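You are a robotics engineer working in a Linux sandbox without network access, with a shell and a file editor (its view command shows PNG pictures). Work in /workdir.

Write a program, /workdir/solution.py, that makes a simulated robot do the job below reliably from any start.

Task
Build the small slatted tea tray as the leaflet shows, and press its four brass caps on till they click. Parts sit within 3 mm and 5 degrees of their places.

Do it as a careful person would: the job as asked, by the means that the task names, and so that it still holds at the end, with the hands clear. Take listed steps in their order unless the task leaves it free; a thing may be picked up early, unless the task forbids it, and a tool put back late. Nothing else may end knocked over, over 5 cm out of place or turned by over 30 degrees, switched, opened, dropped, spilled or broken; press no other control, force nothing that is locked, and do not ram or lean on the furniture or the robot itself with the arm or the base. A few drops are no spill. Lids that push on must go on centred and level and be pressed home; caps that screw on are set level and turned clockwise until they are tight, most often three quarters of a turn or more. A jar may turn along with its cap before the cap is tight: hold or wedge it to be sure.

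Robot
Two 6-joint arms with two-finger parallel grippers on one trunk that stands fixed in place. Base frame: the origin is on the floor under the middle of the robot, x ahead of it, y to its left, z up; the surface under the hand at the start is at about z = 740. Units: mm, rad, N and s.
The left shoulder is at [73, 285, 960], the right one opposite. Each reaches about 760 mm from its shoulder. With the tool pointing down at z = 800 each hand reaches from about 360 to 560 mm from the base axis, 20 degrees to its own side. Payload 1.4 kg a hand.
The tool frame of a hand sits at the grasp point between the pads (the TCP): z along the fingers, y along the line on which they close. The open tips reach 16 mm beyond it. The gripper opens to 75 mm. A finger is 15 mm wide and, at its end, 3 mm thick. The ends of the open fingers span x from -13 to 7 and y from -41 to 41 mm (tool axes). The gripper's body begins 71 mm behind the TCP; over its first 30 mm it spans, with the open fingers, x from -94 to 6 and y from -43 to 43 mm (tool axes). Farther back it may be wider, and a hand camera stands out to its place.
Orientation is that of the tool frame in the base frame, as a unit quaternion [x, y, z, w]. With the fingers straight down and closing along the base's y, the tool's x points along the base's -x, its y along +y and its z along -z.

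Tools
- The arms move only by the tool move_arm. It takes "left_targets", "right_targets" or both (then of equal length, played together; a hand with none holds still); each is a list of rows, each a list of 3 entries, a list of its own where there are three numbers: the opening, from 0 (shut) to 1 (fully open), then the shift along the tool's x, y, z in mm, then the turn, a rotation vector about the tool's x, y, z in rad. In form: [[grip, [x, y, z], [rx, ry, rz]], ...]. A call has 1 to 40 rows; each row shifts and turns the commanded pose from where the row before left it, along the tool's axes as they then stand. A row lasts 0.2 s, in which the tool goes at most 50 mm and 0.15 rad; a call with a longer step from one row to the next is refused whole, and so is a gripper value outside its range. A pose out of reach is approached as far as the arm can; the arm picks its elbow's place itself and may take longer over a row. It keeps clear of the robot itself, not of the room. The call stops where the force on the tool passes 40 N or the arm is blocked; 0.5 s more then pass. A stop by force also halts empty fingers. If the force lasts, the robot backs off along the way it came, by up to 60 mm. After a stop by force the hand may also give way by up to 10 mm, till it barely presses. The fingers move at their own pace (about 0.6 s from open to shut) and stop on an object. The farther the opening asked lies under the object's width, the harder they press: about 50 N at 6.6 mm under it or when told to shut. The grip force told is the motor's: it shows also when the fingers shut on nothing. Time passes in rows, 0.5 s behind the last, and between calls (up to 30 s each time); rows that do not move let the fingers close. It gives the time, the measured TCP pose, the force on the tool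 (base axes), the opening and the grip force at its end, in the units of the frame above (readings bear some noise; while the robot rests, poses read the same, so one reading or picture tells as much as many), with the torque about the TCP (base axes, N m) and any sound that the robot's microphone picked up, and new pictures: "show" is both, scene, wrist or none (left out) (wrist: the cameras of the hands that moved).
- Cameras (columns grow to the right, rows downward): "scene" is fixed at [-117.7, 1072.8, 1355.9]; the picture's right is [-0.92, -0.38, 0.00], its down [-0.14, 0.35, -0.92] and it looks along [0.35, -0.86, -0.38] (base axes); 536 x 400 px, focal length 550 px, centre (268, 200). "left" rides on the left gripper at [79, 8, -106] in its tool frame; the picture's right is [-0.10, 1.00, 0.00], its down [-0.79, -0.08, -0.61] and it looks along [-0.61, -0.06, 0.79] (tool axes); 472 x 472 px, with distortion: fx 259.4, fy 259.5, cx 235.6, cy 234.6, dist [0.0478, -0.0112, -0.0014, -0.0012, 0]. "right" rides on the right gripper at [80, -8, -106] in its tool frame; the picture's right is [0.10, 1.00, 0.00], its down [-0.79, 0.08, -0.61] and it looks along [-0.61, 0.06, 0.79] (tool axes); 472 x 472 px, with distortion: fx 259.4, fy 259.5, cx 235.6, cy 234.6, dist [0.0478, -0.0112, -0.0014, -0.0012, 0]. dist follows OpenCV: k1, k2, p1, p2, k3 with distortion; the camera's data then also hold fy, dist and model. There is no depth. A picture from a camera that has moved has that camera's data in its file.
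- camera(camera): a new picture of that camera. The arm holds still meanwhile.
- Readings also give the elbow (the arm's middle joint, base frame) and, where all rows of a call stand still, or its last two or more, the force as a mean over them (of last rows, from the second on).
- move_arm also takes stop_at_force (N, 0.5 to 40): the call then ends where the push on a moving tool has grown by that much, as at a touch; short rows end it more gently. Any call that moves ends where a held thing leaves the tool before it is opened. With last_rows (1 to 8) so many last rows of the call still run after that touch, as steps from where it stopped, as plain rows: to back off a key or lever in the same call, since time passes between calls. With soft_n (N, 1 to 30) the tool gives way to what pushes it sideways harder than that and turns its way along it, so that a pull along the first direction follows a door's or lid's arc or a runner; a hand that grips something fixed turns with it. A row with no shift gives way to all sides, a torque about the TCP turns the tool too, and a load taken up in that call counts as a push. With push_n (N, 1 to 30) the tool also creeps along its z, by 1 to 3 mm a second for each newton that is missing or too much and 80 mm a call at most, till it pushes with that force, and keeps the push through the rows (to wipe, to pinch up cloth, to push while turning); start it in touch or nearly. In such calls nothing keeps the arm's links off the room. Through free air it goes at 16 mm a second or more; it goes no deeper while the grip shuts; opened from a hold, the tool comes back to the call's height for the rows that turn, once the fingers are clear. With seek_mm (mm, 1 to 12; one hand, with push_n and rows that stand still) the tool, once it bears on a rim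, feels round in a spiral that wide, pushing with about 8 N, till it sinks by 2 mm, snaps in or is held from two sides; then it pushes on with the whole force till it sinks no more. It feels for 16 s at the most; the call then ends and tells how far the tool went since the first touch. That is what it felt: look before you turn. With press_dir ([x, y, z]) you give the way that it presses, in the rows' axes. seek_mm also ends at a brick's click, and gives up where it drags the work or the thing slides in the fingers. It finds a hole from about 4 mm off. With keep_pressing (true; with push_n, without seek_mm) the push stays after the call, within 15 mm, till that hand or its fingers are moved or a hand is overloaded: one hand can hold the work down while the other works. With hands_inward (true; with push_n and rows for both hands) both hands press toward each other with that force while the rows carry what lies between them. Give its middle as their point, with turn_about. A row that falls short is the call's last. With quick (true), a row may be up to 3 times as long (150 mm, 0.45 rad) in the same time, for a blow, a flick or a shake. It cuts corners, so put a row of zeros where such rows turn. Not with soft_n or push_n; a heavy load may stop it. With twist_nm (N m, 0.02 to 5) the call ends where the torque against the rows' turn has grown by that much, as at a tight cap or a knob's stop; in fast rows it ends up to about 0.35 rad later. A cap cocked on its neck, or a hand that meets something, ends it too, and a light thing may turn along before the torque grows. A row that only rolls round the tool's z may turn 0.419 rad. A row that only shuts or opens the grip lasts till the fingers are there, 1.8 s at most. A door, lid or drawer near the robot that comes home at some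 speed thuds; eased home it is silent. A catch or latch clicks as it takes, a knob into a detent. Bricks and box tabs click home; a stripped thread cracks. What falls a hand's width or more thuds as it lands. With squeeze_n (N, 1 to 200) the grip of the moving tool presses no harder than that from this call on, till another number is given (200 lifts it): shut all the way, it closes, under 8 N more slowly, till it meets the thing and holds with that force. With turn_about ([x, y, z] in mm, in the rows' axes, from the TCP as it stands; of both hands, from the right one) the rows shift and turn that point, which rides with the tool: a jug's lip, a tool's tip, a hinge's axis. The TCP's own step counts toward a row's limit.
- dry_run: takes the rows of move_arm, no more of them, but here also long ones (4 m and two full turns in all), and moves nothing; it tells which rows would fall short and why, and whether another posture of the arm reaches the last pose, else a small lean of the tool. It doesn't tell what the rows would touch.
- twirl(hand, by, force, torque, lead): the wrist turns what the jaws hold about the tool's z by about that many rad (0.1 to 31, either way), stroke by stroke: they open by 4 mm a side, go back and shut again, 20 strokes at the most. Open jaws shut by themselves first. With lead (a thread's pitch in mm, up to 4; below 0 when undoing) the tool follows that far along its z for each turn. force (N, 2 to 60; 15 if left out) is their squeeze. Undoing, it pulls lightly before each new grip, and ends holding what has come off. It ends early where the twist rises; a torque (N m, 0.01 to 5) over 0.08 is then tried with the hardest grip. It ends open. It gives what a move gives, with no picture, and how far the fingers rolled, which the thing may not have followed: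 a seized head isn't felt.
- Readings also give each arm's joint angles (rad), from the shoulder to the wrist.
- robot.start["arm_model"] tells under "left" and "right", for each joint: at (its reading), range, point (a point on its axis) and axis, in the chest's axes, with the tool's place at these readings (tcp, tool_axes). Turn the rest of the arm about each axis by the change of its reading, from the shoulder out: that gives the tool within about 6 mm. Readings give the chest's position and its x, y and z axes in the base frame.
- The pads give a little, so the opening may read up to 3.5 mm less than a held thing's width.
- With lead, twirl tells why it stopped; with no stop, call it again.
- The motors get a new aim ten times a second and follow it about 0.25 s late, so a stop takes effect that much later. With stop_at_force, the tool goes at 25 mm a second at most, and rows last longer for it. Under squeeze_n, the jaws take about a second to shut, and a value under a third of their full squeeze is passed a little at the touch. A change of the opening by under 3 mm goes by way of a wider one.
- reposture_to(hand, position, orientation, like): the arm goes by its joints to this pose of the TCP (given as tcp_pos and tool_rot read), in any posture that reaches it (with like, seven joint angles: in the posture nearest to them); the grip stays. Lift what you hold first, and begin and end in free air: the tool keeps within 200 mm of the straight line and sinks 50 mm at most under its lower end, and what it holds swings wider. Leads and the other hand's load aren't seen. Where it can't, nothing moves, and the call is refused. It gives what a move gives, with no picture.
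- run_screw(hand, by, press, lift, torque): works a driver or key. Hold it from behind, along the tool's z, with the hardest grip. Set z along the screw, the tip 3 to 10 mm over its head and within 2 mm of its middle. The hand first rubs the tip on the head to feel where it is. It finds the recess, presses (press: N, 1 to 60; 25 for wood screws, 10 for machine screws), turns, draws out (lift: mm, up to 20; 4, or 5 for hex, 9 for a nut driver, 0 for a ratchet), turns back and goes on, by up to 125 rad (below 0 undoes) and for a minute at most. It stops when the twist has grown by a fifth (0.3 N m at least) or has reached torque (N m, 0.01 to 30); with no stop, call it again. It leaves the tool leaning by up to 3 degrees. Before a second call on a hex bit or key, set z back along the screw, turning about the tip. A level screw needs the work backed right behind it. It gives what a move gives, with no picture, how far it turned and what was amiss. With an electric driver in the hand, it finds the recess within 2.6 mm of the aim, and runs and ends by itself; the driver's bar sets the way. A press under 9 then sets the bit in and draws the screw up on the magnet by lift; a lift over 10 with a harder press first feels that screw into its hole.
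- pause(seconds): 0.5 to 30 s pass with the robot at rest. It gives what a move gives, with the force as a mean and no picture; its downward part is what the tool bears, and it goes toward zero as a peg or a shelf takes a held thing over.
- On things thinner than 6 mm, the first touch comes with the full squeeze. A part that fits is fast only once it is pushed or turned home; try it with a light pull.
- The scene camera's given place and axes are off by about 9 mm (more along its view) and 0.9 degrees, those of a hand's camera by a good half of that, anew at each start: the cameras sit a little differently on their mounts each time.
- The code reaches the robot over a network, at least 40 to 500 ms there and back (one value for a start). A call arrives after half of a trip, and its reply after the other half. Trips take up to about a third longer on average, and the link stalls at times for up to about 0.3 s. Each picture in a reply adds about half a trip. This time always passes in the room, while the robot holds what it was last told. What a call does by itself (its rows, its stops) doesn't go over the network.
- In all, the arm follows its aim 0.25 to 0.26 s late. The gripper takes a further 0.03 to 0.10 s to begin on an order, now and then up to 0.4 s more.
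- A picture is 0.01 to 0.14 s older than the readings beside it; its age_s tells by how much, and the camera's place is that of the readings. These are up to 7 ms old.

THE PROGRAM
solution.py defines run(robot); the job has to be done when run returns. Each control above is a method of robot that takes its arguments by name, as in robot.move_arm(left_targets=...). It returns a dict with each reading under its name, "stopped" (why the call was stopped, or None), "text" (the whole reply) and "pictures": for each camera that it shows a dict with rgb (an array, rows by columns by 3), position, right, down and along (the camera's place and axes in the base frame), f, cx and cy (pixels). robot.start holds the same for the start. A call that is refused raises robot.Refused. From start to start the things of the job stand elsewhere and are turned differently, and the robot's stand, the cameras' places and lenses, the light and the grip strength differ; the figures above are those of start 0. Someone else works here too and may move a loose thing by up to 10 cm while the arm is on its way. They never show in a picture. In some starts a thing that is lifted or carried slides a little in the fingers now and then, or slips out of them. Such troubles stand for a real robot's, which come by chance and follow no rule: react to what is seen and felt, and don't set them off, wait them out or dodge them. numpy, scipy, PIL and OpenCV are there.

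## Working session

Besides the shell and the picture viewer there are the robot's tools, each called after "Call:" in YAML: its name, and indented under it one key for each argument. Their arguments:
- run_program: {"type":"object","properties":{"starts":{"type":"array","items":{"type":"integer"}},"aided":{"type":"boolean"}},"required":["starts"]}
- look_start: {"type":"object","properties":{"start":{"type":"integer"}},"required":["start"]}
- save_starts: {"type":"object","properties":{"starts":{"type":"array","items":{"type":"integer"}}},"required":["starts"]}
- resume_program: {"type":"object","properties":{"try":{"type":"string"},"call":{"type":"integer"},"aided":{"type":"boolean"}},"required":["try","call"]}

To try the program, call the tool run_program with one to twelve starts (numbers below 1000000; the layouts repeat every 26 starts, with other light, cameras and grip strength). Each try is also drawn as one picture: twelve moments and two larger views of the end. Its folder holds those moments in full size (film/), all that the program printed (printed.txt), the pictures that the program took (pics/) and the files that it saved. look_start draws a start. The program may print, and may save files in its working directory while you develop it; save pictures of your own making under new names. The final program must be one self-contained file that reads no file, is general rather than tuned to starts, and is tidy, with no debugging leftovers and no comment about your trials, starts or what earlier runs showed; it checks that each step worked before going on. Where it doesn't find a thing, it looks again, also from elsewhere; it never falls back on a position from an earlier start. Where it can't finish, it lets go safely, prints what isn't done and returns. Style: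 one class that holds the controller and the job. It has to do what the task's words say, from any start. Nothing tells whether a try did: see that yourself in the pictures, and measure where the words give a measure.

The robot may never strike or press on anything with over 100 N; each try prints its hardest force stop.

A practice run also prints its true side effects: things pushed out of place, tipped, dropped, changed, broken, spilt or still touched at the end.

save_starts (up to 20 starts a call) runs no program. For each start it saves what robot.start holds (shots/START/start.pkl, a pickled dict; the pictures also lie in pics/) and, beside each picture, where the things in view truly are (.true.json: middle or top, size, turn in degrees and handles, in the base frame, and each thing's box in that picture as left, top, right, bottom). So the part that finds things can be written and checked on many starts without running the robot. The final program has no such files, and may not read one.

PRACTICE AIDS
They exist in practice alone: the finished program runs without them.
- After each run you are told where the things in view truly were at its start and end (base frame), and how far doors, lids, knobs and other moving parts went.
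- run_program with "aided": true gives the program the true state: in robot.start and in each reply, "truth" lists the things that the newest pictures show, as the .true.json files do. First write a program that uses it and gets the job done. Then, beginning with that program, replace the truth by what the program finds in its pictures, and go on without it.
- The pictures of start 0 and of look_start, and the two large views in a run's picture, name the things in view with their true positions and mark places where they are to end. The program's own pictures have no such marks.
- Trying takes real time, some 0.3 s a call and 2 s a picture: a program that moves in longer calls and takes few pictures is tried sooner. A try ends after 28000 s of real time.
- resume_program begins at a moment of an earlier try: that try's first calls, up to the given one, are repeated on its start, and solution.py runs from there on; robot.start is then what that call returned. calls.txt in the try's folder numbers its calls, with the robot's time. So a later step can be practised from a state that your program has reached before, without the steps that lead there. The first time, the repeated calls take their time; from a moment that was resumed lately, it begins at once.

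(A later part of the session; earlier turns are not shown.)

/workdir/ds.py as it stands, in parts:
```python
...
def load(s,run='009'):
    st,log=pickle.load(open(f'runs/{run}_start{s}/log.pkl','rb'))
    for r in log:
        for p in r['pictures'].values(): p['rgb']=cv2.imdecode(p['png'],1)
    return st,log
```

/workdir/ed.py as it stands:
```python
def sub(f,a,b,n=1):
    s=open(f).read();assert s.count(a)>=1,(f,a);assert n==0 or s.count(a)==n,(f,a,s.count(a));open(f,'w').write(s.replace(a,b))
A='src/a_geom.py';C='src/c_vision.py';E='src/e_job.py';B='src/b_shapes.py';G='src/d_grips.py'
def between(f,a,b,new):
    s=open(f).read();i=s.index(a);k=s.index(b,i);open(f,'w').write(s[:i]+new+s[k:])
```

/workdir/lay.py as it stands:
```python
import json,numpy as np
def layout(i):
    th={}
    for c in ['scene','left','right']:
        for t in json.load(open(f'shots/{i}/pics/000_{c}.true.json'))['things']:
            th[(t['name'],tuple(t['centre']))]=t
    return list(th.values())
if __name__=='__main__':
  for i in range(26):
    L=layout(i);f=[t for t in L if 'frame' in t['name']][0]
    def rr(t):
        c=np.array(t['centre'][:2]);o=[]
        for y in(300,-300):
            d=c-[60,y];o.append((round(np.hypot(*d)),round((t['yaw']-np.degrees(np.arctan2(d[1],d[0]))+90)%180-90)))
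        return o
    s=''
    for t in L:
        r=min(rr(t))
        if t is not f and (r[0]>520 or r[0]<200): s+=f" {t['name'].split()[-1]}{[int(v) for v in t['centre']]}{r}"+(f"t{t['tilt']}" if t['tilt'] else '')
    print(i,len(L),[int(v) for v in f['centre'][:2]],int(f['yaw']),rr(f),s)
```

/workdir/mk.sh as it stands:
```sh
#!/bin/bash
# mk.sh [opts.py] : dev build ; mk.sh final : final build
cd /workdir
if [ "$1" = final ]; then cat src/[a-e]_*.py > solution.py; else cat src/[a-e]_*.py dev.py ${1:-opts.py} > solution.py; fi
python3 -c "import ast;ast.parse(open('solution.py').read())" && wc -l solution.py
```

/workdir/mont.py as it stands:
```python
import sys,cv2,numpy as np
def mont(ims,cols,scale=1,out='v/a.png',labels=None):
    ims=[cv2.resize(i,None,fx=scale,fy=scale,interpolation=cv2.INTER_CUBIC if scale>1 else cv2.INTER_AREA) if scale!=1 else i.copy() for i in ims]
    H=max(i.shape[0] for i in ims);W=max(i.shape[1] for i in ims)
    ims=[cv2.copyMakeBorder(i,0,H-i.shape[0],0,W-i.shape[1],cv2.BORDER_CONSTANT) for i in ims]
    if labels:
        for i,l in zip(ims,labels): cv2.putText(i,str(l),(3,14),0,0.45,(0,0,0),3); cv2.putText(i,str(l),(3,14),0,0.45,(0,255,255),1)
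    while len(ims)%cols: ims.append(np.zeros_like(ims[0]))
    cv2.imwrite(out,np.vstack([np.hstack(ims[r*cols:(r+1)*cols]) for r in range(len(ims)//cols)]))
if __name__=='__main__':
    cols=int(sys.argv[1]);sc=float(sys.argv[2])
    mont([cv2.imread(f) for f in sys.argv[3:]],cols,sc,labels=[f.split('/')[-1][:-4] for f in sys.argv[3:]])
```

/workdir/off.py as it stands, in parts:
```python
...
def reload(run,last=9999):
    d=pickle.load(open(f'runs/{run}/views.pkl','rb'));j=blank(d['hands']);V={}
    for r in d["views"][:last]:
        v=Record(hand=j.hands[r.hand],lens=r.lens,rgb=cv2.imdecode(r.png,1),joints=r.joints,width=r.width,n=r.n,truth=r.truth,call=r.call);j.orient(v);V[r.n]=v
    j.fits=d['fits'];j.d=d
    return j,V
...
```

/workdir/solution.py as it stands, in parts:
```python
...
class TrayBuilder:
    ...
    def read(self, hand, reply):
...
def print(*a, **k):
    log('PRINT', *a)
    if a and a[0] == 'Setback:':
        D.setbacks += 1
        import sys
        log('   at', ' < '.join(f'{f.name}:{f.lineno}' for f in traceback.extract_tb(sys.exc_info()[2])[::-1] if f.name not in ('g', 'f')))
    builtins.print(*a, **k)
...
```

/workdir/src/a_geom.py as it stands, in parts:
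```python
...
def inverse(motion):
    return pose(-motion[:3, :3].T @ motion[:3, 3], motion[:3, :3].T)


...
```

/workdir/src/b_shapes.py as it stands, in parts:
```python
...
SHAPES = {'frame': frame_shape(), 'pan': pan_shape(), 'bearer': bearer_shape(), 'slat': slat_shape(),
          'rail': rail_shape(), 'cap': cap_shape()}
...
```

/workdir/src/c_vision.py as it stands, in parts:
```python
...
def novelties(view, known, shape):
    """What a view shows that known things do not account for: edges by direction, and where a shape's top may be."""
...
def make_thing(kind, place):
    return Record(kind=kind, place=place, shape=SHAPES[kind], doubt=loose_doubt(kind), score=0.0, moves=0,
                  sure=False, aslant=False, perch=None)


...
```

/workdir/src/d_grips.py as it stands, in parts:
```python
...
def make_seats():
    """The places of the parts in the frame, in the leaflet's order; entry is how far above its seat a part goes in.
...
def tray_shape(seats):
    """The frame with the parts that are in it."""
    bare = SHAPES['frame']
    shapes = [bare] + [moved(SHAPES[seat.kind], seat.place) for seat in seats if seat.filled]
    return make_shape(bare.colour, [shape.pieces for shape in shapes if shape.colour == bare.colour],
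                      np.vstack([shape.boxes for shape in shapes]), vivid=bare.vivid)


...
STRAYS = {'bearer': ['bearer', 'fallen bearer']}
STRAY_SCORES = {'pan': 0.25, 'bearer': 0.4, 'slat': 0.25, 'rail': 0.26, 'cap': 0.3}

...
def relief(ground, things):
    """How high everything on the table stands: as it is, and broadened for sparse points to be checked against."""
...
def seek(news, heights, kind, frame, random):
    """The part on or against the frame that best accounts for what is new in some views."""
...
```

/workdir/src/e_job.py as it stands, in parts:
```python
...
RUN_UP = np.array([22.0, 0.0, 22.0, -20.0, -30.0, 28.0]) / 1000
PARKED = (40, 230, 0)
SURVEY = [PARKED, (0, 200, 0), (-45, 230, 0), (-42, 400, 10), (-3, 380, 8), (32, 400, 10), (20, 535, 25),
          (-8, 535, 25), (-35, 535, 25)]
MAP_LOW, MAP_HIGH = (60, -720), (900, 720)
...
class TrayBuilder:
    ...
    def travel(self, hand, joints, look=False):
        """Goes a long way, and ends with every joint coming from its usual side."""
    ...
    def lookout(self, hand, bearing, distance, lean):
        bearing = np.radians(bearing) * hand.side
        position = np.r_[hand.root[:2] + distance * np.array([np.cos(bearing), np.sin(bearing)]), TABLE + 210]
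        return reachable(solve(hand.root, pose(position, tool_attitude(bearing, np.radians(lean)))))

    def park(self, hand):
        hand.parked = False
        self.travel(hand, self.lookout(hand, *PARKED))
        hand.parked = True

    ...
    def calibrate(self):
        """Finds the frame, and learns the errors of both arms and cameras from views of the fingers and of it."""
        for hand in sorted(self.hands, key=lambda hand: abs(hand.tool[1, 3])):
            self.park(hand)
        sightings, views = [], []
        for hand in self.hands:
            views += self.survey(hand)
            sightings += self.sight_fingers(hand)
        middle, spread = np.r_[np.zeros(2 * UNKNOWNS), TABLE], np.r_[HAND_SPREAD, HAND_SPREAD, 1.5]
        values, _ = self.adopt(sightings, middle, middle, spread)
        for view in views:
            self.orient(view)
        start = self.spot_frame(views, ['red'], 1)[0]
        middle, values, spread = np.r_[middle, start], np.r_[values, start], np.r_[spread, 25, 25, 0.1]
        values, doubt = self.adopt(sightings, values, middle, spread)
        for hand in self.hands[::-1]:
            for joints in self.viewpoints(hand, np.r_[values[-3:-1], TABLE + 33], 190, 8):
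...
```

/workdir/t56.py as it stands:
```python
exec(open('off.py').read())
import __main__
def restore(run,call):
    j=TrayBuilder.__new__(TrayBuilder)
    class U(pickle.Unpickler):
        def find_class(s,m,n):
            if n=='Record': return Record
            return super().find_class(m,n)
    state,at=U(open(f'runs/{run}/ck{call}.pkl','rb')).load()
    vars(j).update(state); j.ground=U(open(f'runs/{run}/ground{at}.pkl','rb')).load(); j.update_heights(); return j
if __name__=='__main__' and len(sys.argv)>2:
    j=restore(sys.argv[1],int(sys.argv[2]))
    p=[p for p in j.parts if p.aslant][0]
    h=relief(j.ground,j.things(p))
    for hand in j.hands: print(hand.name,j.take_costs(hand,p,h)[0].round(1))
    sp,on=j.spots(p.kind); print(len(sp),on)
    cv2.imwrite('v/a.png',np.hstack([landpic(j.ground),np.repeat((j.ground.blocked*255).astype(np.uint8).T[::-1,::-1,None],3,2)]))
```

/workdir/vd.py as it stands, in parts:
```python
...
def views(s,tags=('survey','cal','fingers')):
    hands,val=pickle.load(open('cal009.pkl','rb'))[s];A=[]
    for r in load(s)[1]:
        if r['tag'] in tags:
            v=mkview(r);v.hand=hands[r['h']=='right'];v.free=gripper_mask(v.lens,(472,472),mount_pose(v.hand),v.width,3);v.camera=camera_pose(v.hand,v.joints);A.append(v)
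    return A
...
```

```bash
cd /workdir && grep "INJECTED\|seek\|home\|REVIEW\|IDENTIFY\|PUT DOWN\|picked False\|BAD\|GRASP\|press " runs/036_start0/log.txt | cut -c1-140 | awk 'NR<=135'
```

```text
[50 148s] GRASP pan right cost 0.2 direct True at [ 567.9 -406.1  742.4] tool [-1.9  0.  23. ] lean -12.0 side 0.0
[62 189s] INJECTED DROP pan 0.8 [ 485.7 -194.7  837.8]
[90 292s]   v62 seat_views frame mer 0.57 sup 0.54 s0 n 152 moved [0. 0. 0.] [0. 0. 0.] sd [0.2 0.2 0.4] | err [ 2.5  1.  -0.7] BAD
[91 298s]   v63 seat_views frame mer 0.68 sup 0.65 s0 n 124 moved [0. 0. 0.] [0. 0. 0.] sd [0.2 0.2 0.4] | err [ 2.5  1.  -0.7] BAD
[91 298s]   seek pan 0.60 at [-88.6 -25.   51.9] -18.0 tilt 13.0 | err [ 1.8 -4.3 -5.6]
[91 298s]   home 0.01
[91 298s]   REVIEW pan [0.  0.  7.5] True False
[91 298s] GRASP pan right cost 43.8 direct False at [ 477.  -187.7  791.2] tool [ 0.   0.9 22.7] lean -6.0 side 0.0
[99 317s]   picked False tips 8.2
[99 317s] PUT DOWN pan
[105 331s] GRASP pan right cost 0.5 direct True at [ 565.7 -406.4  752.3] tool [-0.  -1.9 23. ] lean -12.0 side 0.0
[129 398s]   seek pan 0.51 at [1.6 1.1 7.7] -0.0 tilt 1.0 | err [1.9 0.7 2.4]
[129 398s]   home 0.51
[129 398s]   REVIEW pan [0.  0.  7.5] True True
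[134 427s] IDENTIFY bearer [359.2 250.3 748.7] 105.0 | err [-0.7  1.3  0.7]
[134 427s] GRASP bearer left cost 0.4 direct True at [359.2 250.3 748.7] tool [ 1.9 -0.  20. ] lean -12.0 side 0.0
[146 452s] INJECTED DROP bearer 0.05 [368.5 245.1 802.2]
[174 553s]   seek bearer 0.17 at [ 117.6 -114.    22.7] -71.0 tilt 32.0 | err [ 28.2 -14.4  20.5]
[174 553s]   seek fallen bearer 0.35 at [149.7  98.6  12. ] -120.0 tilt 25.0 | err [-191.5   -3.7    6.7]
[174 553s]   home -0.59
[174 553s]   REVIEW bearer [60.  0. 23.] False False
[179 585s] IDENTIFY bearer [367.4 246.3 748.7] 108.0 | err [-0.7  1.1  0.7]
[179 585s] GRASP bearer left cost 1.1 direct True at [367.4 246.3 748.7] tool [ 1.9 -0.  20. ] lean -12.0 side 0.0
[189 609s] INJECTED DROP bearer 0.9 [440.6 -14.8 834.7]
[217 709s]   seek bearer 0.66 at [85.  -3.4 44.3] -98.0 tilt 2.0 | err [ 2.3  0.3 -2.4]
[217 709s]   seek fallen bearer 0.43 at [84.  -6.7 42.4] -98.0 tilt 18.0 | err [ 5.3  0.9 -8.6]
[217 709s]   home -0.57
[217 709s]   REVIEW bearer [60.  0. 23.] True False
[221 734s]   seek rail 0.16 at [-187.9   82.2   21.7] 178.0 tilt 16.0 | err [-2.3 61.9 12.7]
[221 734s]   home -0.21
[221 734s]   REVIEW rail [107.   0.  46.] False False
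[221 734s] GRASP bearer right cost 4.9 direct False at [439.  -16.9 783.6] tool [-21.    0.   19.3] lean 0.0 side 0.0
[230 755s] PUT DOWN bearer
[239 787s] IDENTIFY bearer [ 268.9 -101.6  742.1] 84.0 | err [-1.1 -1.6  2.1]
[239 787s] GRASP bearer left cost 0.6 direct True at [ 268.9 -101.6  742.1] tool [ 2.8 -0.  20.1] lean -18.0 side 0.0
[272 886s]   seek bearer 0.52 at [57.   1.5 28.4] -86.0 tilt 6.0 | err [ 0.5 -3.7  7.9]
[272 886s]   seek fallen bearer 0.35 at [ 112.1 -127.8   17.4] -50.0 tilt 23.0 | err [ 40.1 -22.   15.5]
[272 886s]   home 0.83
[272 886s]   REVIEW bearer [60.  0. 23.] True True
[276 911s] IDENTIFY bearer [522.6  44.8 742.5] 3.0 | err [1.6 1.7 2.5]
[276 911s] GRASP bearer right cost 3.6 direct True at [522.6  44.8 742.5] tool [17.3 -0.7 19.6] lean -24.0 side 8.0
[287 935s] INJECTED DROP bearer 0.7 [499.  -86.2 829.3]
[316 1039s]   seek bearer 0.50 at [ 12.5 -36.7  33.6] 66.0 tilt 28.0 | err [ 0.2 -2.8 -0.1]
[316 1039s]   seek fallen bearer 0.90 at [ 20.5 -39.   36. ] -114.0 tilt 20.0 | err [ 1.7  1.5 -1. ]
[316 1039s]   home -0.59
[316 1039s]   REVIEW bearer [-60.   0.  23.] True False
[316 1039s] GRASP fallen bearer right cost 5.7 direct False at [480.4 -77.4 775.4] tool [-1.9  0.  17. ] lean -12.0 side 0.0
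[325 1061s] PUT DOWN fallen bearer
[334 1093s] IDENTIFY fallen bearer [ 522.2 -338.2  750. ] 84.0 | err [ 2.1 -3.1  2. ]
[334 1093s] GRASP fallen bearer right cost 2.5 direct True at [ 522.2 -338.2  750. ] tool [-0.  13.  15.5] lean -42.0 side 0.0
[343 1112s] PUT DOWN bearer
[352 1143s] IDENTIFY bearer [ 492.7 -416.8  750.6] -21.0 | err [ 1.7 -3.6  2.6]
[352 1143s] GRASP bearer right cost 0.2 direct True at [ 492.7 -416.8  750.6] tool [-1.9  0.  20. ] lean -12.0 side 0.0
[379 1209s]   seek bearer 0.44 at [-62.2   0.   28.2] 93.0 tilt 4.0 | err [ 2.9 -4.7  6.3]
[379 1209s]   seek fallen bearer 0.21 at [ 105.7 -116.9   21.3] -39.0 tilt 28.0 | err [115.9  55.1  -5.1]
[379 1209s]   home 0.90
[379 1209s]   REVIEW bearer [-60.   0.  23.] True True
[379 1209s] GRASP slat right cost 0.0 direct True at [307.9 -72.3 738. ] tool [-25.    0.   21.3] lean 0.0 side 0.0
[390 1233s] INJECTED DROP slat 0.4 [365.9 -63.8 829.9]
[419 1338s]   seek slat 0.36 at [48.3 74.5 45.6] 171.0 tilt 3.0 | err [ 0.1 -3.1 -2.5]
[419 1338s]   home -0.12
[419 1338s]   REVIEW slat [  0.  -52.5  32. ] True False
[419 1338s] GRASP slat left cost 3.7 direct False at [363.7 -65.2 783.5] tool [-25.9   0.   21.7] lean -6.0 side 0.0
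[428 1365s] PUT DOWN slat
[434 1375s] GRASP slat right cost 0.4 direct True at [264.  170.8 746.3] tool [-26.9   0.   22. ] lean -12.0 side 0.0
[445 1404s] INJECTED DROP slat 0.9 [487.7 -65.7 834. ]
[474 1510s]   seek slat 0.69 at [ 26.7 -29.2  40.5] -178.0 tilt 5.0 | err [ 1.6 -3.  -2.1]
[474 1510s]   home -0.00
[474 1510s]   REVIEW slat [  0.  -52.5  32. ] True False
[474 1510s] GRASP slat right cost 4.1 direct False at [468.8 -76.4 777.9] tool [25.  -0.  21.3] lean 0.0 side 0.0
[485 1533s] PUT DOWN slat
[491 1545s] GRASP slat right cost 0.5 direct True at [308.8 -70.4 738.2] tool [-25.9   0.   21.7] lean -6.0 side 0.0
[516 1606s]   seek slat 0.43 at [ -6.5 -52.6  39.6] -0.0 tilt 12.0 | err [ 2.6 -7.3  9.8]
[516 1606s]   home 0.67
[516 1606s]   REVIEW slat [  0.  -52.5  32. ] True True
[516 1606s] GRASP slat right cost 0.0 direct True at [274.4 -66.2 738.6] tool [25.  -0.  21.3] lean 0.0 side 0.0
[542 1672s]   seek slat 0.50 at [-6.8 48.4 37.4] 0.0 tilt 17.0 | err [ 3.1 -8.6  7.6]
[542 1672s]   home 0.65
[542 1672s]   REVIEW slat [ 0.  52.5 32. ] True True
[542 1672s] GRASP slat right cost 0.2 direct True at [306.9 171.  746. ] tool [-26.9   0.   22. ] lean -12.0 side 0.0
[553 1694s] INJECTED DROP slat 0.7 [444.1   8.8 822.9]
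[582 1801s]   seek slat 0.48 at [111.8  -9.7  46.5] -3.0 tilt 3.0 | err [ 0.6 -1.3  1.9]
[582 1801s]   home -0.20
[582 1801s]   REVIEW slat [  0.  -31.5  32. ] True False
[582 1801s] GRASP slat right cost 3.9 direct False at [441.9   8.7 787.9] tool [-27.8   0.   22.1] lean -18.0 side 0.0
[592 1822s] PUT DOWN slat
[597 1832s] GRASP slat right cost 0.4 direct True at [313.2 -71.2 739.6] tool [-26.9   0.   22. ] lean -12.0 side 0.0
[620 1890s]   seek slat 0.46 at [  1.  -28.6  37.2] -177.0 tilt 8.0 | err [-1.3 -1.4  7.9]
[620 1890s]   home 0.69
[620 1890s]   REVIEW slat [  0.  -31.5  32. ] True True
[620 1890s] GRASP slat left cost 0.4 direct True at [483.2 172.8 748.6] tool [27.8 -0.  22.1] lean -18.0 side 0.0
[630 1919s]   picked False tips 10.3
[630 1919s] PUT DOWN slat
[636 1931s] GRASP slat left cost 0.4 direct True at [506.5 322.1 742. ] tool [27.8 -0.  22.1] lean -18.0 side 0.0
[664 2005s]   seek slat 0.43 at [ 1.3 31.4 38.3] -179.0 tilt 6.0 | err [-0.1 -0.1  9.1]
[664 2005s]   home 0.71
[664 2005s]   REVIEW slat [ 0.  31.5 32. ] True True
[664 2005s] GRASP slat right cost 0.5 direct True at [233.7 -84.7 739.2] tool [-25.   -1.2  21. ] lean 0.0 side 8.0
[688 2070s]   seek slat 0.46 at [ -5.9 -11.3  38.8] -0.0 tilt 10.0 | err [ 1.7 -7.8  9.1]
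[688 2070s]   home 0.64
[688 2070s]   REVIEW slat [  0.  -10.5  32. ] True True
[688 2070s] GRASP slat left cost 0.5 direct True at [440.7 174.3 746.8] tool [27.8 -0.  22.1] lean -18.0 side 0.0
[714 2148s]   seek slat 0.43 at [-4.6 10.3 39.2] 180.0 tilt 7.0 | err [ 2.4 -5.6  9.6]
[714 2148s]   home 0.72
[714 2148s]   REVIEW slat [ 0.  10.5 32. ] True True
[714 2148s] GRASP rail right cost 0.2 direct True at [ 383.6 -365.3  744.2] tool [-0.9  0.  17.7] lean -6.0 side 0.0
[724 2169s] INJECTED DROP rail 0.85 [450.3 -73.7 848.4]
[752 2266s]   seek rail 0.42 at [31.3 -7.8 45. ] 104.0 tilt 1.0 | err [ 3.1  0.7 -0.2]
[752 2266s]   home -0.18
[752 2266s]   REVIEW rail [107.   0.  46.] True False
[752 2266s] GRASP rail right cost 3.8 direct False at [450.  -71.3 785.8] tool [ 0.9 -0.  17.7] lean -6.0 side 0.0
[762 2293s] PUT DOWN rail
[768 2305s] GRASP rail left cost 0.2 direct True at [286.4 -68.  740.3] tool [-0.9  0.  17.7] lean -6.0 side 0.0
[820 2433s]   seek rail 0.22 at [110.6   3.4  52.5] 90.0 tilt 6.0 | err [-4.8  3.   9.4]
[820 2433s]   home 0.45
[820 2433s]   REVIEW rail [107.   0.  46.] True True
[820 2433s] GRASP rail right cost 0.9 direct True at [ 312.5 -262.3  747.3] tool [ 0.9 -0.8 17.3] lean 6.0 side 8.0
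[832 2464s] INJECTED DROP rail 0.7 [ 413.1 -225.   840.8]
[861 2564s]   seek rail 0.13 at [-16.7  19.   34.6] -1.0 tilt 6.0 | err [  -3.  -127.5  -11.2]
[861 2564s]   home -0.19
[861 2564s]   REVIEW rail [-107.    0.   46.] False False
[861 2564s] GRASP rail right cost 0.4 direct True at [ 471.  -319.5  744. ] tool [-0.9  0.  17.7] lean -6.0 side 0.0
[886 2625s]   seek rail 0.20 at [-12.2  60.8  34.6] 0.0 tilt 2.0 | err [-70.1  86.6  -8.5]
[886 2625s]   home 0.40
[886 2625s]   REVIEW rail [-107.    0.   46.] True True
[890 2648s] IDENTIFY cap [ 235.9 -511.3  745. ] 0.0 | err [-1.1 -5.3  5. ]
[890 2648s] GRASP cap right cost 0.0 direct True at [ 235.9 -511.3  745. ] tool [ 0.   0.  19.1] lean 0.0 side 0.0
[901 2675s] INJECTED DROP cap 0.8 [ 436.6 -140.5  840.7]
[929 2772s]   seek cap 0.19 at [-37.6  15.4  42.7] -118.0 tilt 7.0 | err [-0.5 -1.2 -2.6]
[929 2772s]   home -0.46
[929 2772s]   REVIEW cap [107.  52.  58.] False False
[934 2798s] IDENTIFY cap [ 223.4 -428.5  743.2] -0.0 | err [-1.6 -3.5  3.2]
[938 2818s] IDENTIFY cap [ 250.2 -286.8  749.1] 0.0 | err [-1.8 -1.7  1.1]
[942 2839s] IDENTIFY cap [ 242.7 -229.7  741.1] 0.0 | err [-2.3 -1.7  1.1]
[942 2839s] GRASP cap right cost 1.3 direct True at [ 250.2 -286.8  749.1] tool [ 2.8  0.  18.2] lean 18.0 side 0.0
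```

View /workdir/runs/036_start0/film.png

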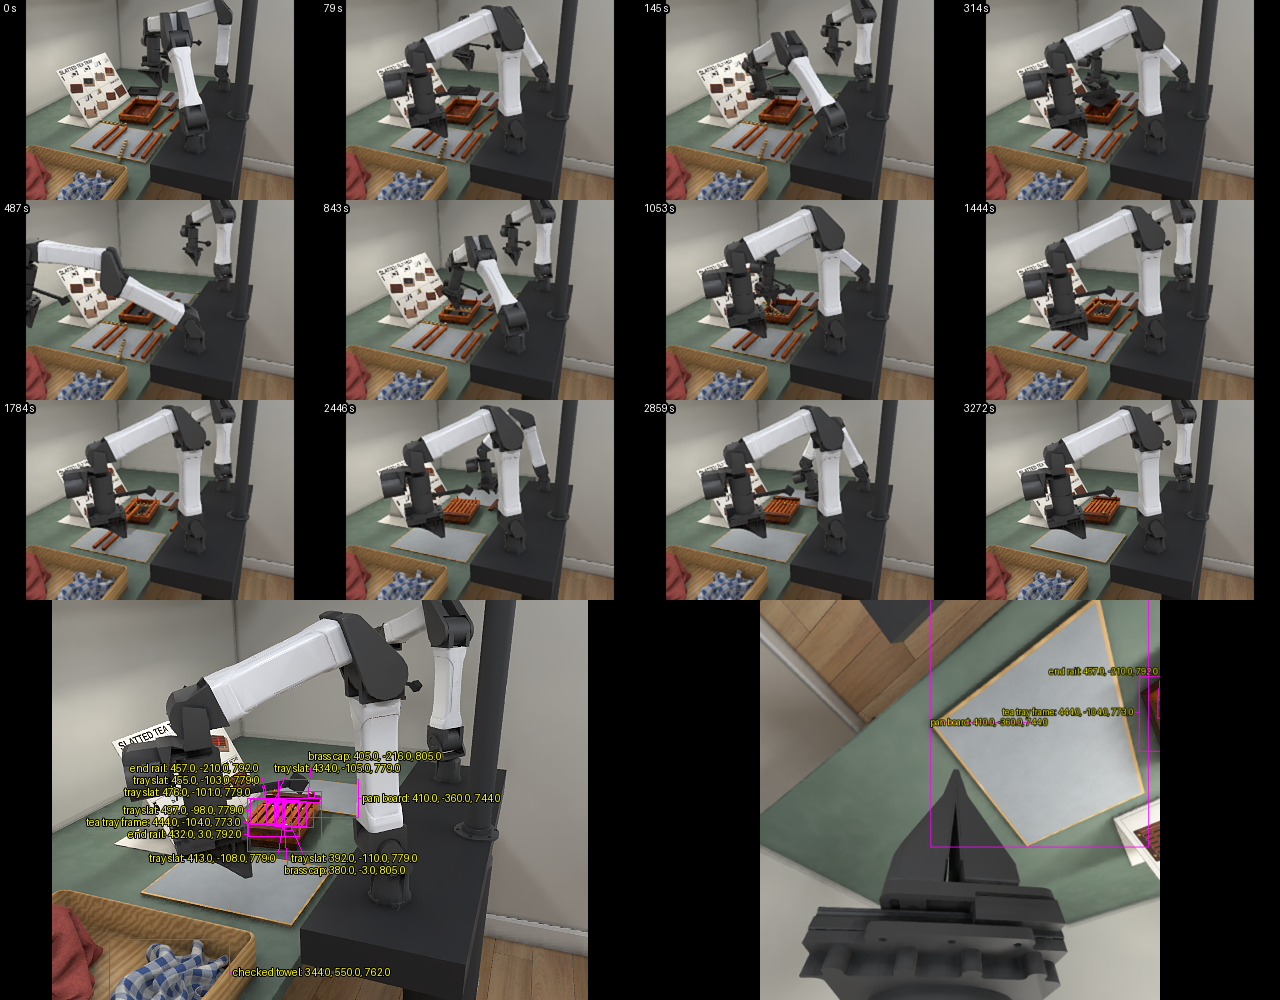

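```bash
cd /workdir && grep "INJECTED\|seek\|home\|REVIEW\|IDENTIFY\|PUT DOWN\|picked False\|BAD\|GRASP\|press \|STOCK\|MEM" runs/036_start0/log.txt | cut -c1-150 | awk 'NR>135'; python3 - <<'E'
import pickle,sys
exec(open('/workdir/off.py').read())
import os; os.chdir('/workdir')
d=pickle.load(open('runs/036_start0/views.pkl','rb'))
for v in d['views'][-4:]:
    print(v.n,[(t['centre'],t.get('tilt')) for t in v.truth if 'cap' in t['name']])
E
ls -la --time-style=full-iso runs/036_start0/solution.py runs/036_start0/log.txt runs/036_start0/v001.jpg runs/036_start0/film.png
```

```text
[890 2648s] IDENTIFY cap [ 235.9 -511.3  745. ] 0.0 | err [-1.1 -5.3  5. ]
[890 2648s] GRASP cap right cost 0.0 direct True at [ 235.9 -511.3  745. ] tool [ 0.   0.  19.1] lean 0.0 side 0.0
[901 2675s] INJECTED DROP cap 0.8 [ 436.6 -140.5  840.7]
[925 2746s] STOCK cap[225, -429, 742]:0.74 cap[253, -288, 744]:0.72 cap[244, -231, 742]:0.71
[929 2772s]   seek cap 0.19 at [-37.6  15.4  42.7] -118.0 tilt 7.0 | err [-0.5 -1.2 -2.6]
[929 2772s]   home -0.46
[929 2772s]   REVIEW cap [107.  52.  58.] False False
[934 2798s] IDENTIFY cap [ 223.4 -428.5  743.2] -0.0 | err [-1.6 -3.5  3.2]
[938 2818s] IDENTIFY cap [ 250.2 -286.8  749.1] 0.0 | err [-1.8 -1.7  1.1]
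[942 2839s] IDENTIFY cap [ 242.7 -229.7  741.1] 0.0 | err [-2.3 -1.7  1.1]
[942 2839s] GRASP cap right cost 1.3 direct True at [ 250.2 -286.8  749.1] tool [ 2.8  0.  18.2] lean 18.0 side 0.0
[961 2882s]   press True
[963 2884s]   REVIEW cap [107.  52.  58.] True True
[963 2884s] GRASP cap right cost 1.3 direct True at [ 223.4 -428.5  743.2] tool [ 1.2 -1.6 17.6] lean 12.0 side -8.0
[973 2907s] INJECTED DROP cap 0.5 [ 339.3 -353.1  813.8]
[997 2977s] STOCK cap[341, -355, 744]:0.79 cap[244, -231, 742]:0.70
[1002 3006s]   seek cap 0.38 at [-37.7  17.4  41.9] 50.0 tilt 13.0 | err [-2.  -0.5 -4. ]
[1002 3006s]   home -0.55
[1002 3006s]   REVIEW cap [-107.   52.   58.] True False
[1006 3031s] IDENTIFY cap [ 435.5 -141.3  786.6] 146.0 | err [ 1.5 -0.3  1.6]
[1006 3031s] GRASP cap right cost 3.6 direct False at [ 435.5 -141.3  786.6] tool [ 0.   0.  19.1] lean 0.0 side 0.0
[1017 3053s] PUT DOWN cap
[1027 3085s] IDENTIFY cap [ 328.2 -164.6  741. ] 106.0 | err [-0.8 -1.6  1. ]
[1027 3085s] GRASP cap right cost 0.1 direct True at [ 328.2 -164.6  741. ] tool [ 0.   0.  19.1] lean 0.0 side 0.0
[1043 3121s]   press True
[1045 3124s]   REVIEW cap [-107.   52.   58.] True True
[1049 3141s] IDENTIFY cap [ 339.  -354.6  751.1] 0.0 | err [ 0.  -3.6  3.1]
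[1049 3141s] GRASP cap right cost 0.0 direct True at [ 339.  -354.6  751.1] tool [ 0.   0.  19.1] lean 0.0 side 0.0
[1066 3178s]   press True
[1068 3180s]   REVIEW cap [-107.  -52.   58.] True True
[1072 3198s] IDENTIFY cap [ 243.  -230.2  741.9] 0.0 | err [-2.  -2.2  1.9]
[1072 3198s] GRASP cap right cost 1.5 direct True at [ 243.  -230.2  741.9] tool [ 3.7  0.  18.6] lean 24.0 side 0.0
[1089 3237s]   press True
[1091 3240s]   REVIEW cap [107. -52.  58.] True True
[1092 3247s]   REVIEW cap [107.  52.  58.] True True
[1094 3254s]   REVIEW cap [-107.   52.   58.] True True
[1095 3258s]   REVIEW cap [-107.  -52.   58.] True True
[1097 3265s]   REVIEW cap [107. -52.  58.] True True
[1099 3272s] MEM 583 cpu 313
565 [([405.0, -216.0, 805.0], 0), ([483.0, 9.0, 805.0], 0), ([508.0, -204.0, 805.0], 0)]
566 [([405.0, -216.0, 805.0], 0), ([508.0, -204.0, 805.0], 0)]
567 [([405.0, -216.0, 805.0], 0), ([483.0, 9.0, 805.0], 0), ([380.0, -3.0, 805.0], 0), ([508.0, -204.0, 805.0], 0)]
568 [([405.0, -216.0, 805.0], 0), ([483.0, 9.0, 805.0], 0), ([508.0, -204.0, 805.0], 0)]
-rw-r--r-- 1 agent agent 1277226 1970-01-01 00:00:00.000000000 +0000 runs/036_start0/film.png
-rw-r--r-- 1 agent agent   80539 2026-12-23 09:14:26.840158249 +0000 runs/036_start0/log.txt
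-rw-r--r-- 1 agent agent  127718 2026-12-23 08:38:28.941332180 +0000 runs/036_start0/solution.pyls: cannot access 'runs/036_start0/v001.jpg': No such file or directory
```

```bash
cd /workdir
cat > t57.py <<'E'
exec(open('t56.py').read())
run=sys.argv[1] if len(sys.argv)>1 else '036_start0'
j,V=reload(run)
cks=sorted(int(f.split('ck')[-1][:-4]) for f in glob.glob(f'runs/{run}/ck*.pkl'))
fits=[f for f in j.fits if f.who=='seat_views']
groups=[]
for f in fits:
    if groups and f.n==groups[-1][-1].n+1 and len(groups[-1])<4: groups[-1].append(f)
    else: groups.append([f])
for g in groups:
    if len(g)<4 or sum(g[0].filled)<8: continue
    call=V[g[-1].n].call
    k=restore(run,min(cks,key=lambda c:abs(c-call)))
    frame=g[0].before
    seats=make_seats()
    for s,fl in zip(seats,g[0].filled): s.filled=fl
    nxt=[s for s in seats if not s.filled][0]
    if nxt.kind!='cap': nxt.filled=True
    views=[]
    for f in g:
        v=V[f.n]
        if f.merit>0.7: v.camera=frame@inverse(f.place)@v.camera
        views.append(v)
    known=[make_thing('frame',frame)]+[make_thing(s.kind,frame@s.place) for s in seats if s.filled]
    h=relief(k.ground,[Record(shape=tray_shape(seats),place=frame)])
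    out=[]
    for kind in ('cap','fallen cap'):
        news=[novelties(v,known,SHAPES['cap']) for v in views]
        for r in range(2):
            p=seek(news,h,kind,frame,np.random.default_rng(r)); out.append(f'{kind} {p.score:.2f} {p.perch[:3,3].round()}')
    print(call,sum(g[0].filled),out)
E
python3 t57.py
```

```text
714 8 ['cap 0.03 [116.  79.  35.]', 'cap 0.04 [111.  81.  39.]', 'fallen cap -0.02 [113.  81.  37.]', 'fallen cap -0.01 [116.  80.  39.]']
752 9 ['cap -0.03 [ 60. -84.  44.]', 'cap -0.06 [-57.  86.  39.]', 'fallen cap -0.18 [ 54. -80.  45.]', 'fallen cap -0.14 [ 57. -80.  47.]']
820 9 ['cap -0.15 [-120.   87.    2.]', 'cap -0.12 [-119.   87.    2.]', 'fallen cap -0.24 [ 21. -78.  42.]', 'fallen cap -0.21 [ 18. -80.  41.]']
861 10 ['cap 0.01 [123.  43.  -4.]', 'cap 0.02 [88. 60. 48.]', 'fallen cap 0.02 [79. 60. 49.]', 'fallen cap 0.03 [79. 62. 52.]']
886 10 ['cap -0.01 [ 56. -80.  47.]', 'cap -0.00 [ 56. -81.  46.]', 'fallen cap -0.03 [100.  85.  40.]', 'fallen cap -0.02 [ 83. -80.  35.]']
929 11 ['cap 0.20 [-40.  16.  43.]', 'cap 0.19 [-40.  16.  43.]', 'fallen cap 0.11 [-38.  14.  43.]', 'fallen cap 0.09 [-38.  15.  43.]']
1002 12 ['cap 0.37 [-37.  19.  42.]', 'cap 0.37 [-37.  15.  42.]', 'fallen cap 0.23 [-35.  17.  42.]', 'fallen cap 0.23 [-35.  14.  43.]']Traceback (most recent call last):
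  File "/workdir/t57.py", line 17, in <module>
    nxt=[s for s in seats if not s.filled][0]
        ~~~~~~~~~~~~~~~~~~~~~~~~~~~~~~~~~~^^^
IndexError: list index out of range
```

```bash
cd /workdir && cat > p5.py <<'E'
from ed import *
sub(G,"'rail': 0.26, 'cap': 0.3}","'rail': 0.26, 'cap': 0.12}")
sub(E,"""PARKED = (40, 230, 0)
SURVEY = [PARKED, (0, 200, 0), (-45, 230, 0), (-42, 400, 10), (-3, 380, 8), (32, 400, 10), (20, 535, 25),
""","""PARKED, ASIDE = (40, 230, 0), (32, 400, 10)
SURVEY = [PARKED, (0, 200, 0), (-45, 230, 0), (-42, 400, 10), (-3, 380, 8), ASIDE, (20, 535, 25),
""")
sub(E,"""    def park(self, hand):
        hand.parked = False
        self.travel(hand, self.lookout(hand, *PARKED))
""","""    def park(self, hand, station=PARKED):
        hand.parked = False
        self.travel(hand, self.lookout(hand, *station))
""")
sub(E,"""            for hand in self.hands:
                if not hand.parked:
                    self.park(hand)
        except""","""            for hand in sorted(self.hands, key=lambda hand: hand.parked):
                self.park(hand, ASIDE)
        except""")
E
python3 p5.py && ./mk.sh
```

```text
2347 solution.py
```

Call:
run_program:
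  starts: [15,16,21,14]
  aided: true

```text
start 15: the program ran to its end; ended at 1891 s after 647 calls; force stops 0; side effects: none; picture: runs/037_start15/film.png
truly, at the start (base frame, mm): tea tray frame middle [586.0, -85.0, 773.0], turned -95.0 degrees; small drip pan middle [593.0, -435.0, 759.0], turned -105.0 degrees; tray slat middle [365.0, 170.0, 755.0], turned -90.0 degrees; tray slat middle [408.0, 170.0, 755.0], turned -90.0 degrees; tray slat middle [451.0, 170.0, 755.0], turned -90.0 degrees; tray slat middle [494.0, 170.0, 755.0], turned -90.0 degrees; tray slat middle [537.0, 170.0, 755.0], turned -90.0 degrees; tray slat middle [580.0, 170.0, 755.0], turned -90.0 degrees; notched bearer middle [623.0, 170.0, 757.0], turned -90.0 degrees; end rail middle [483.0, -360.0, 754.0], turned -90.0 degrees; notched bearer middle [716.0, 256.0, 755.0], turned -9.0 degrees; end rail middle [411.0, -548.0, 746.0], turned 161.0 degrees; brass cap middle [380.0, 12.0, 747.0], turned 35.0 degrees; brass cap middle [418.0, -64.0, 747.0], turned -153.0 degrees; brass cap middle [388.0, -126.0, 747.0], turned 122.0 degrees; brass cap middle [458.0, -247.0, 755.0], turned 34.0 degrees
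truly, at the end (base frame, mm): tea tray frame middle [375.0, -63.0, 773.0], turned -90.0 degrees; small drip pan middle [511.0, -61.0, 751.0], turned -91.0 degrees; tray slat middle [365.0, 170.0, 755.0], turned -90.0 degrees; tray slat middle [408.0, 170.0, 755.0], turned -90.0 degrees; tray slat middle [451.0, 170.0, 755.0], turned -90.0 degrees; tray slat middle [494.0, 170.0, 755.0], turned -90.0 degrees; tray slat middle [537.0, 170.0, 755.0], turned -90.0 degrees; tray slat middle [580.0, 170.0, 755.0], turned -90.0 degrees; notched bearer middle [623.0, 170.0, 757.0], turned -90.0 degrees; end rail middle [483.0, -360.0, 754.0], turned -90.0 degrees; notched bearer middle [716.0, 256.0, 755.0], turned -9.0 degrees; end rail middle [411.0, -548.0, 746.0], turned 161.0 degrees; brass cap middle [314.0, 164.0, 747.0], turned -53.0 degrees; brass cap middle [417.0, -277.0, 755.0], turned -56.0 degrees; brass cap middle [458.0, -247.0, 755.0], turned 34.0 degrees; checked towel middle [444.0, 550.0, 762.0], its own corners [[352.0, 649.0, 771.0], [352.0, 443.0, 774.0], [539.0, 456.0, 746.0], [550.0, 667.0, 746.0]], 36% lying open
Setback: the frame is not where it was
Setback: the fingers closed to 0.0 mm on the pan
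Setback: the fingers closed to 0.1 mm on the pan
Setback: the fingers closed to 0.0 mm on the pan
Setback: the fingers closed to 0.1 mm on the pan
Setback: the fingers closed to 11.1 mm on the pan
Setback: the fingers closed to 0.0 mm on the pan
Setback: the fingers closed to 0.0 mm on the pan
Not done. Still to be set in: pan, bearer, bearer, slat, slat, slat, slat, slat, slat, rail, rail, cap, cap, cap, cap
filled --------------- 1890.5 647 {'pan': 21}

start 16: the program ran to its end; ended at 2613 s after 867 calls; force stops 0; side effects: none; picture: runs/037_start16/film.png
truly, at the start (base frame, mm): tea tray frame middle [561.0, 12.0, 773.0], turned 169.0 degrees; small drip pan middle [654.0, -357.0, 759.0], turned -72.0 degrees; tray slat middle [415.0, 270.0, 755.0], turned -90.0 degrees; tray slat middle [458.0, 270.0, 755.0], turned -90.0 degrees; tray slat middle [525.0, 291.0, 755.0], turned 88.0 degrees; tray slat middle [459.0, 140.0, 747.0], turned 175.0 degrees; tray slat middle [587.0, 270.0, 755.0], turned -90.0 degrees; tray slat middle [630.0, 270.0, 755.0], turned -90.0 degrees; notched bearer middle [673.0, 270.0, 757.0], turned -90.0 degrees; end rail middle [533.0, -260.0, 754.0], turned -90.0 degrees; notched bearer middle [710.0, 317.0, 757.0], turned 95.0 degrees; end rail middle [393.0, -326.0, 753.0], turned -104.0 degrees; brass cap middle [369.0, -118.0, 747.0], turned 169.0 degrees; brass cap middle [455.0, -456.0, 747.0], turned -9.0 degrees; brass cap middle [542.0, -156.0, 755.0], turned 100.0 degrees; brass cap middle [450.0, -151.0, 755.0], turned 140.0 degrees
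truly, at the end (base frame, mm): tea tray frame middle [486.0, -5.0, 773.0], turned 162.0 degrees; small drip pan middle [486.0, -4.0, 759.0], turned -18.0 degrees; tray slat middle [503.0, 44.0, 779.0], turned 162.0 degrees; tray slat middle [477.0, -35.0, 779.0], turned 162.0 degrees; tray slat middle [471.0, -56.0, 779.0], turned -18.0 degrees; tray slat middle [497.0, 24.0, 779.0], turned 162.0 degrees; tray slat middle [490.0, 4.0, 779.0], turned -18.0 degrees; tray slat middle [483.0, -15.0, 779.0], turned -18.0 degrees; notched bearer middle [429.0, 13.0, 772.0], turned 72.0 degrees; end rail middle [385.0, 28.0, 792.0], turned -108.0 degrees; notched bearer middle [544.0, -24.0, 772.0], turned -108.0 degrees; end rail middle [588.0, -37.0, 792.0], turned -108.0 degrees; brass cap middle [604.0, 11.0, 805.0], turned 136.0 degrees; brass cap middle [401.0, 78.0, 805.0], turned 152.0 degrees; brass cap middle [572.0, -87.0, 805.0], turned 97.0 degrees; brass cap middle [368.0, -21.0, 805.0], turned -103.0 degrees
Setback: the right arm stopped: stopped in row 5 (right hand): the held thing left the tool; the commanded pose is now the measured one
Setback: the fingers closed to 0.1 mm on the rail
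Setback: the fingers closed to 0.1 mm on the pan
Setback: the bearer has been shifted too often
Setback: the rail is not where it was
Setback: the rail is not where it was
Setback: the rail is not where it was
The tray is built.
filled pbbssssssrrcccc 2612.5 867 {'pan': 1, 'bearer': 2, 'slat': 6, 'rail': 3, 'cap': 4}

start 21: the program ran to its end; ended at 1550 s after 500 calls; force stops 0; side effects: none; picture: runs/037_start21/film.png
truly, at the start (base frame, mm): tea tray frame middle [452.0, -84.0, 773.0], turned 173.0 degrees; small drip pan middle [540.0, -360.0, 759.0], turned -90.0 degrees; tray slat middle [266.0, -41.0, 747.0], turned 92.0 degrees; tray slat middle [334.0, 195.0, 755.0], turned -65.0 degrees; tray slat middle [401.0, 170.0, 755.0], turned -90.0 degrees; tray slat middle [444.0, 170.0, 755.0], turned -90.0 degrees; tray slat middle [487.0, 170.0, 755.0], turned -90.0 degrees; tray slat middle [546.0, 161.0, 755.0], turned -89.0 degrees; notched bearer middle [590.0, 158.0, 757.0], turned -95.0 degrees; end rail middle [433.0, -360.0, 754.0], turned -90.0 degrees; notched bearer middle [717.0, 242.0, 749.0], turned -76.0 degrees; end rail middle [379.0, -360.0, 754.0], turned -90.0 degrees; brass cap middle [284.0, -279.0, 747.0], turned 138.0 degrees; brass cap middle [345.0, -526.0, 747.0], turned 132.0 degrees; brass cap middle [524.0, -548.0, 747.0], turned 24.0 degrees; brass cap middle [282.0, -326.0, 747.0], turned -59.0 degrees
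truly, at the end (base frame, mm): tea tray frame middle [450.0, -80.0, 773.0], turned 172.0 degrees; small drip pan middle [452.0, -81.0, 759.0], turned 172.0 degrees; tray slat middle [458.0, -28.0, 779.0], turned -7.0 degrees; tray slat middle [444.0, -133.0, 779.0], turned 173.0 degrees; tray slat middle [455.0, -49.0, 779.0], turned -7.0 degrees; tray slat middle [452.0, -70.0, 779.0], turned -8.0 degrees; tray slat middle [450.0, -91.0, 779.0], turned -7.0 degrees; tray slat middle [447.0, -111.0, 779.0], turned -8.0 degrees; notched bearer middle [391.0, -72.0, 772.0], turned -98.0 degrees; end rail middle [344.0, -66.0, 792.0], turned -98.0 degrees; notched bearer middle [510.0, -88.0, 772.0], turned 82.0 degrees; end rail middle [557.0, -94.0, 792.0], turned 83.0 degrees; brass cap middle [563.0, -43.0, 805.0], turned 174.0 degrees; brass cap middle [337.0, -118.0, 805.0], turned -101.0 degrees; brass cap middle [550.0, -146.0, 805.0], turned 62.0 degrees; brass cap middle [351.0, -14.0, 805.0], turned 54.0 degrees
The tray is built.
filled pbbssssssrrcccc 1550.3 500 {'pan': 1, 'bearer': 2, 'slat': 6, 'rail': 5, 'cap': 5}

start 14: the program ran to its end; ended at 1438 s after 510 calls; force stops 0; side effects: none; picture: runs/037_start14/film.png
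truly, at the start (base frame, mm): tea tray frame middle [563.0, 35.0, 773.0], turned 8.0 degrees; small drip pan middle [582.0, -291.0, 759.0], turned 0.0 degrees; tray slat middle [362.0, 156.0, 755.0], turned -95.0 degrees; tray slat middle [408.0, 270.0, 755.0], turned -90.0 degrees; tray slat middle [451.0, 270.0, 755.0], turned -90.0 degrees; tray slat middle [494.0, 270.0, 755.0], turned -90.0 degrees; tray slat middle [537.0, 270.0, 755.0], turned -90.0 degrees; tray slat middle [580.0, 270.0, 755.0], turned -90.0 degrees; notched bearer middle [623.0, 270.0, 757.0], turned -90.0 degrees; end rail middle [379.0, -395.0, 752.0], turned 145.0 degrees; notched bearer middle [710.0, 300.0, 754.0], turned -138.0 degrees; end rail middle [447.0, -161.0, 754.0], turned 180.0 degrees; brass cap middle [321.0, -76.0, 747.0], turned -174.0 degrees; brass cap middle [316.0, -150.0, 747.0], turned 89.0 degrees; brass cap middle [331.0, -263.0, 747.0], turned -118.0 degrees; brass cap middle [599.0, -109.0, 747.0], turned -68.0 degrees
truly, at the end (base frame, mm): tea tray frame middle [448.0, 44.0, 773.0], turned 13.0 degrees; small drip pan middle [447.0, 44.0, 759.0], turned 13.0 degrees; tray slat middle [460.0, -6.0, 779.0], turned 13.0 degrees; tray slat middle [450.0, 35.0, 779.0], turned -167.0 degrees; tray slat middle [437.0, 97.0, 779.0], turned -167.0 degrees; tray slat middle [442.0, 75.0, 779.0], turned -167.0 degrees; tray slat middle [454.0, 14.0, 779.0], turned -167.0 degrees; tray slat middle [446.0, 56.0, 779.0], turned -167.0 degrees; notched bearer middle [506.0, 59.0, 772.0], turned -77.0 degrees; end rail middle [344.0, 20.0, 792.0], turned -77.0 degrees; notched bearer middle [389.0, 31.0, 772.0], turned -77.0 degrees; end rail middle [552.0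, 68.0, 792.0], turned 103.0 degrees; brass cap middle [540.0, 119.0, 805.0], turned 78.0 degrees; brass cap middle [355.0, -30.0, 805.0], turned 102.0 degrees; brass cap middle [332.0, 71.0, 805.0], turned 15.0 degrees; brass cap middle [564.0, 18.0, 805.0], turned -41.0 degrees
The tray is built.
filled pbbssssssrrcccc 1438.2 510 {'pan': 1, 'bearer': 3, 'slat': 6, 'rail': 3, 'cap': 4}
```

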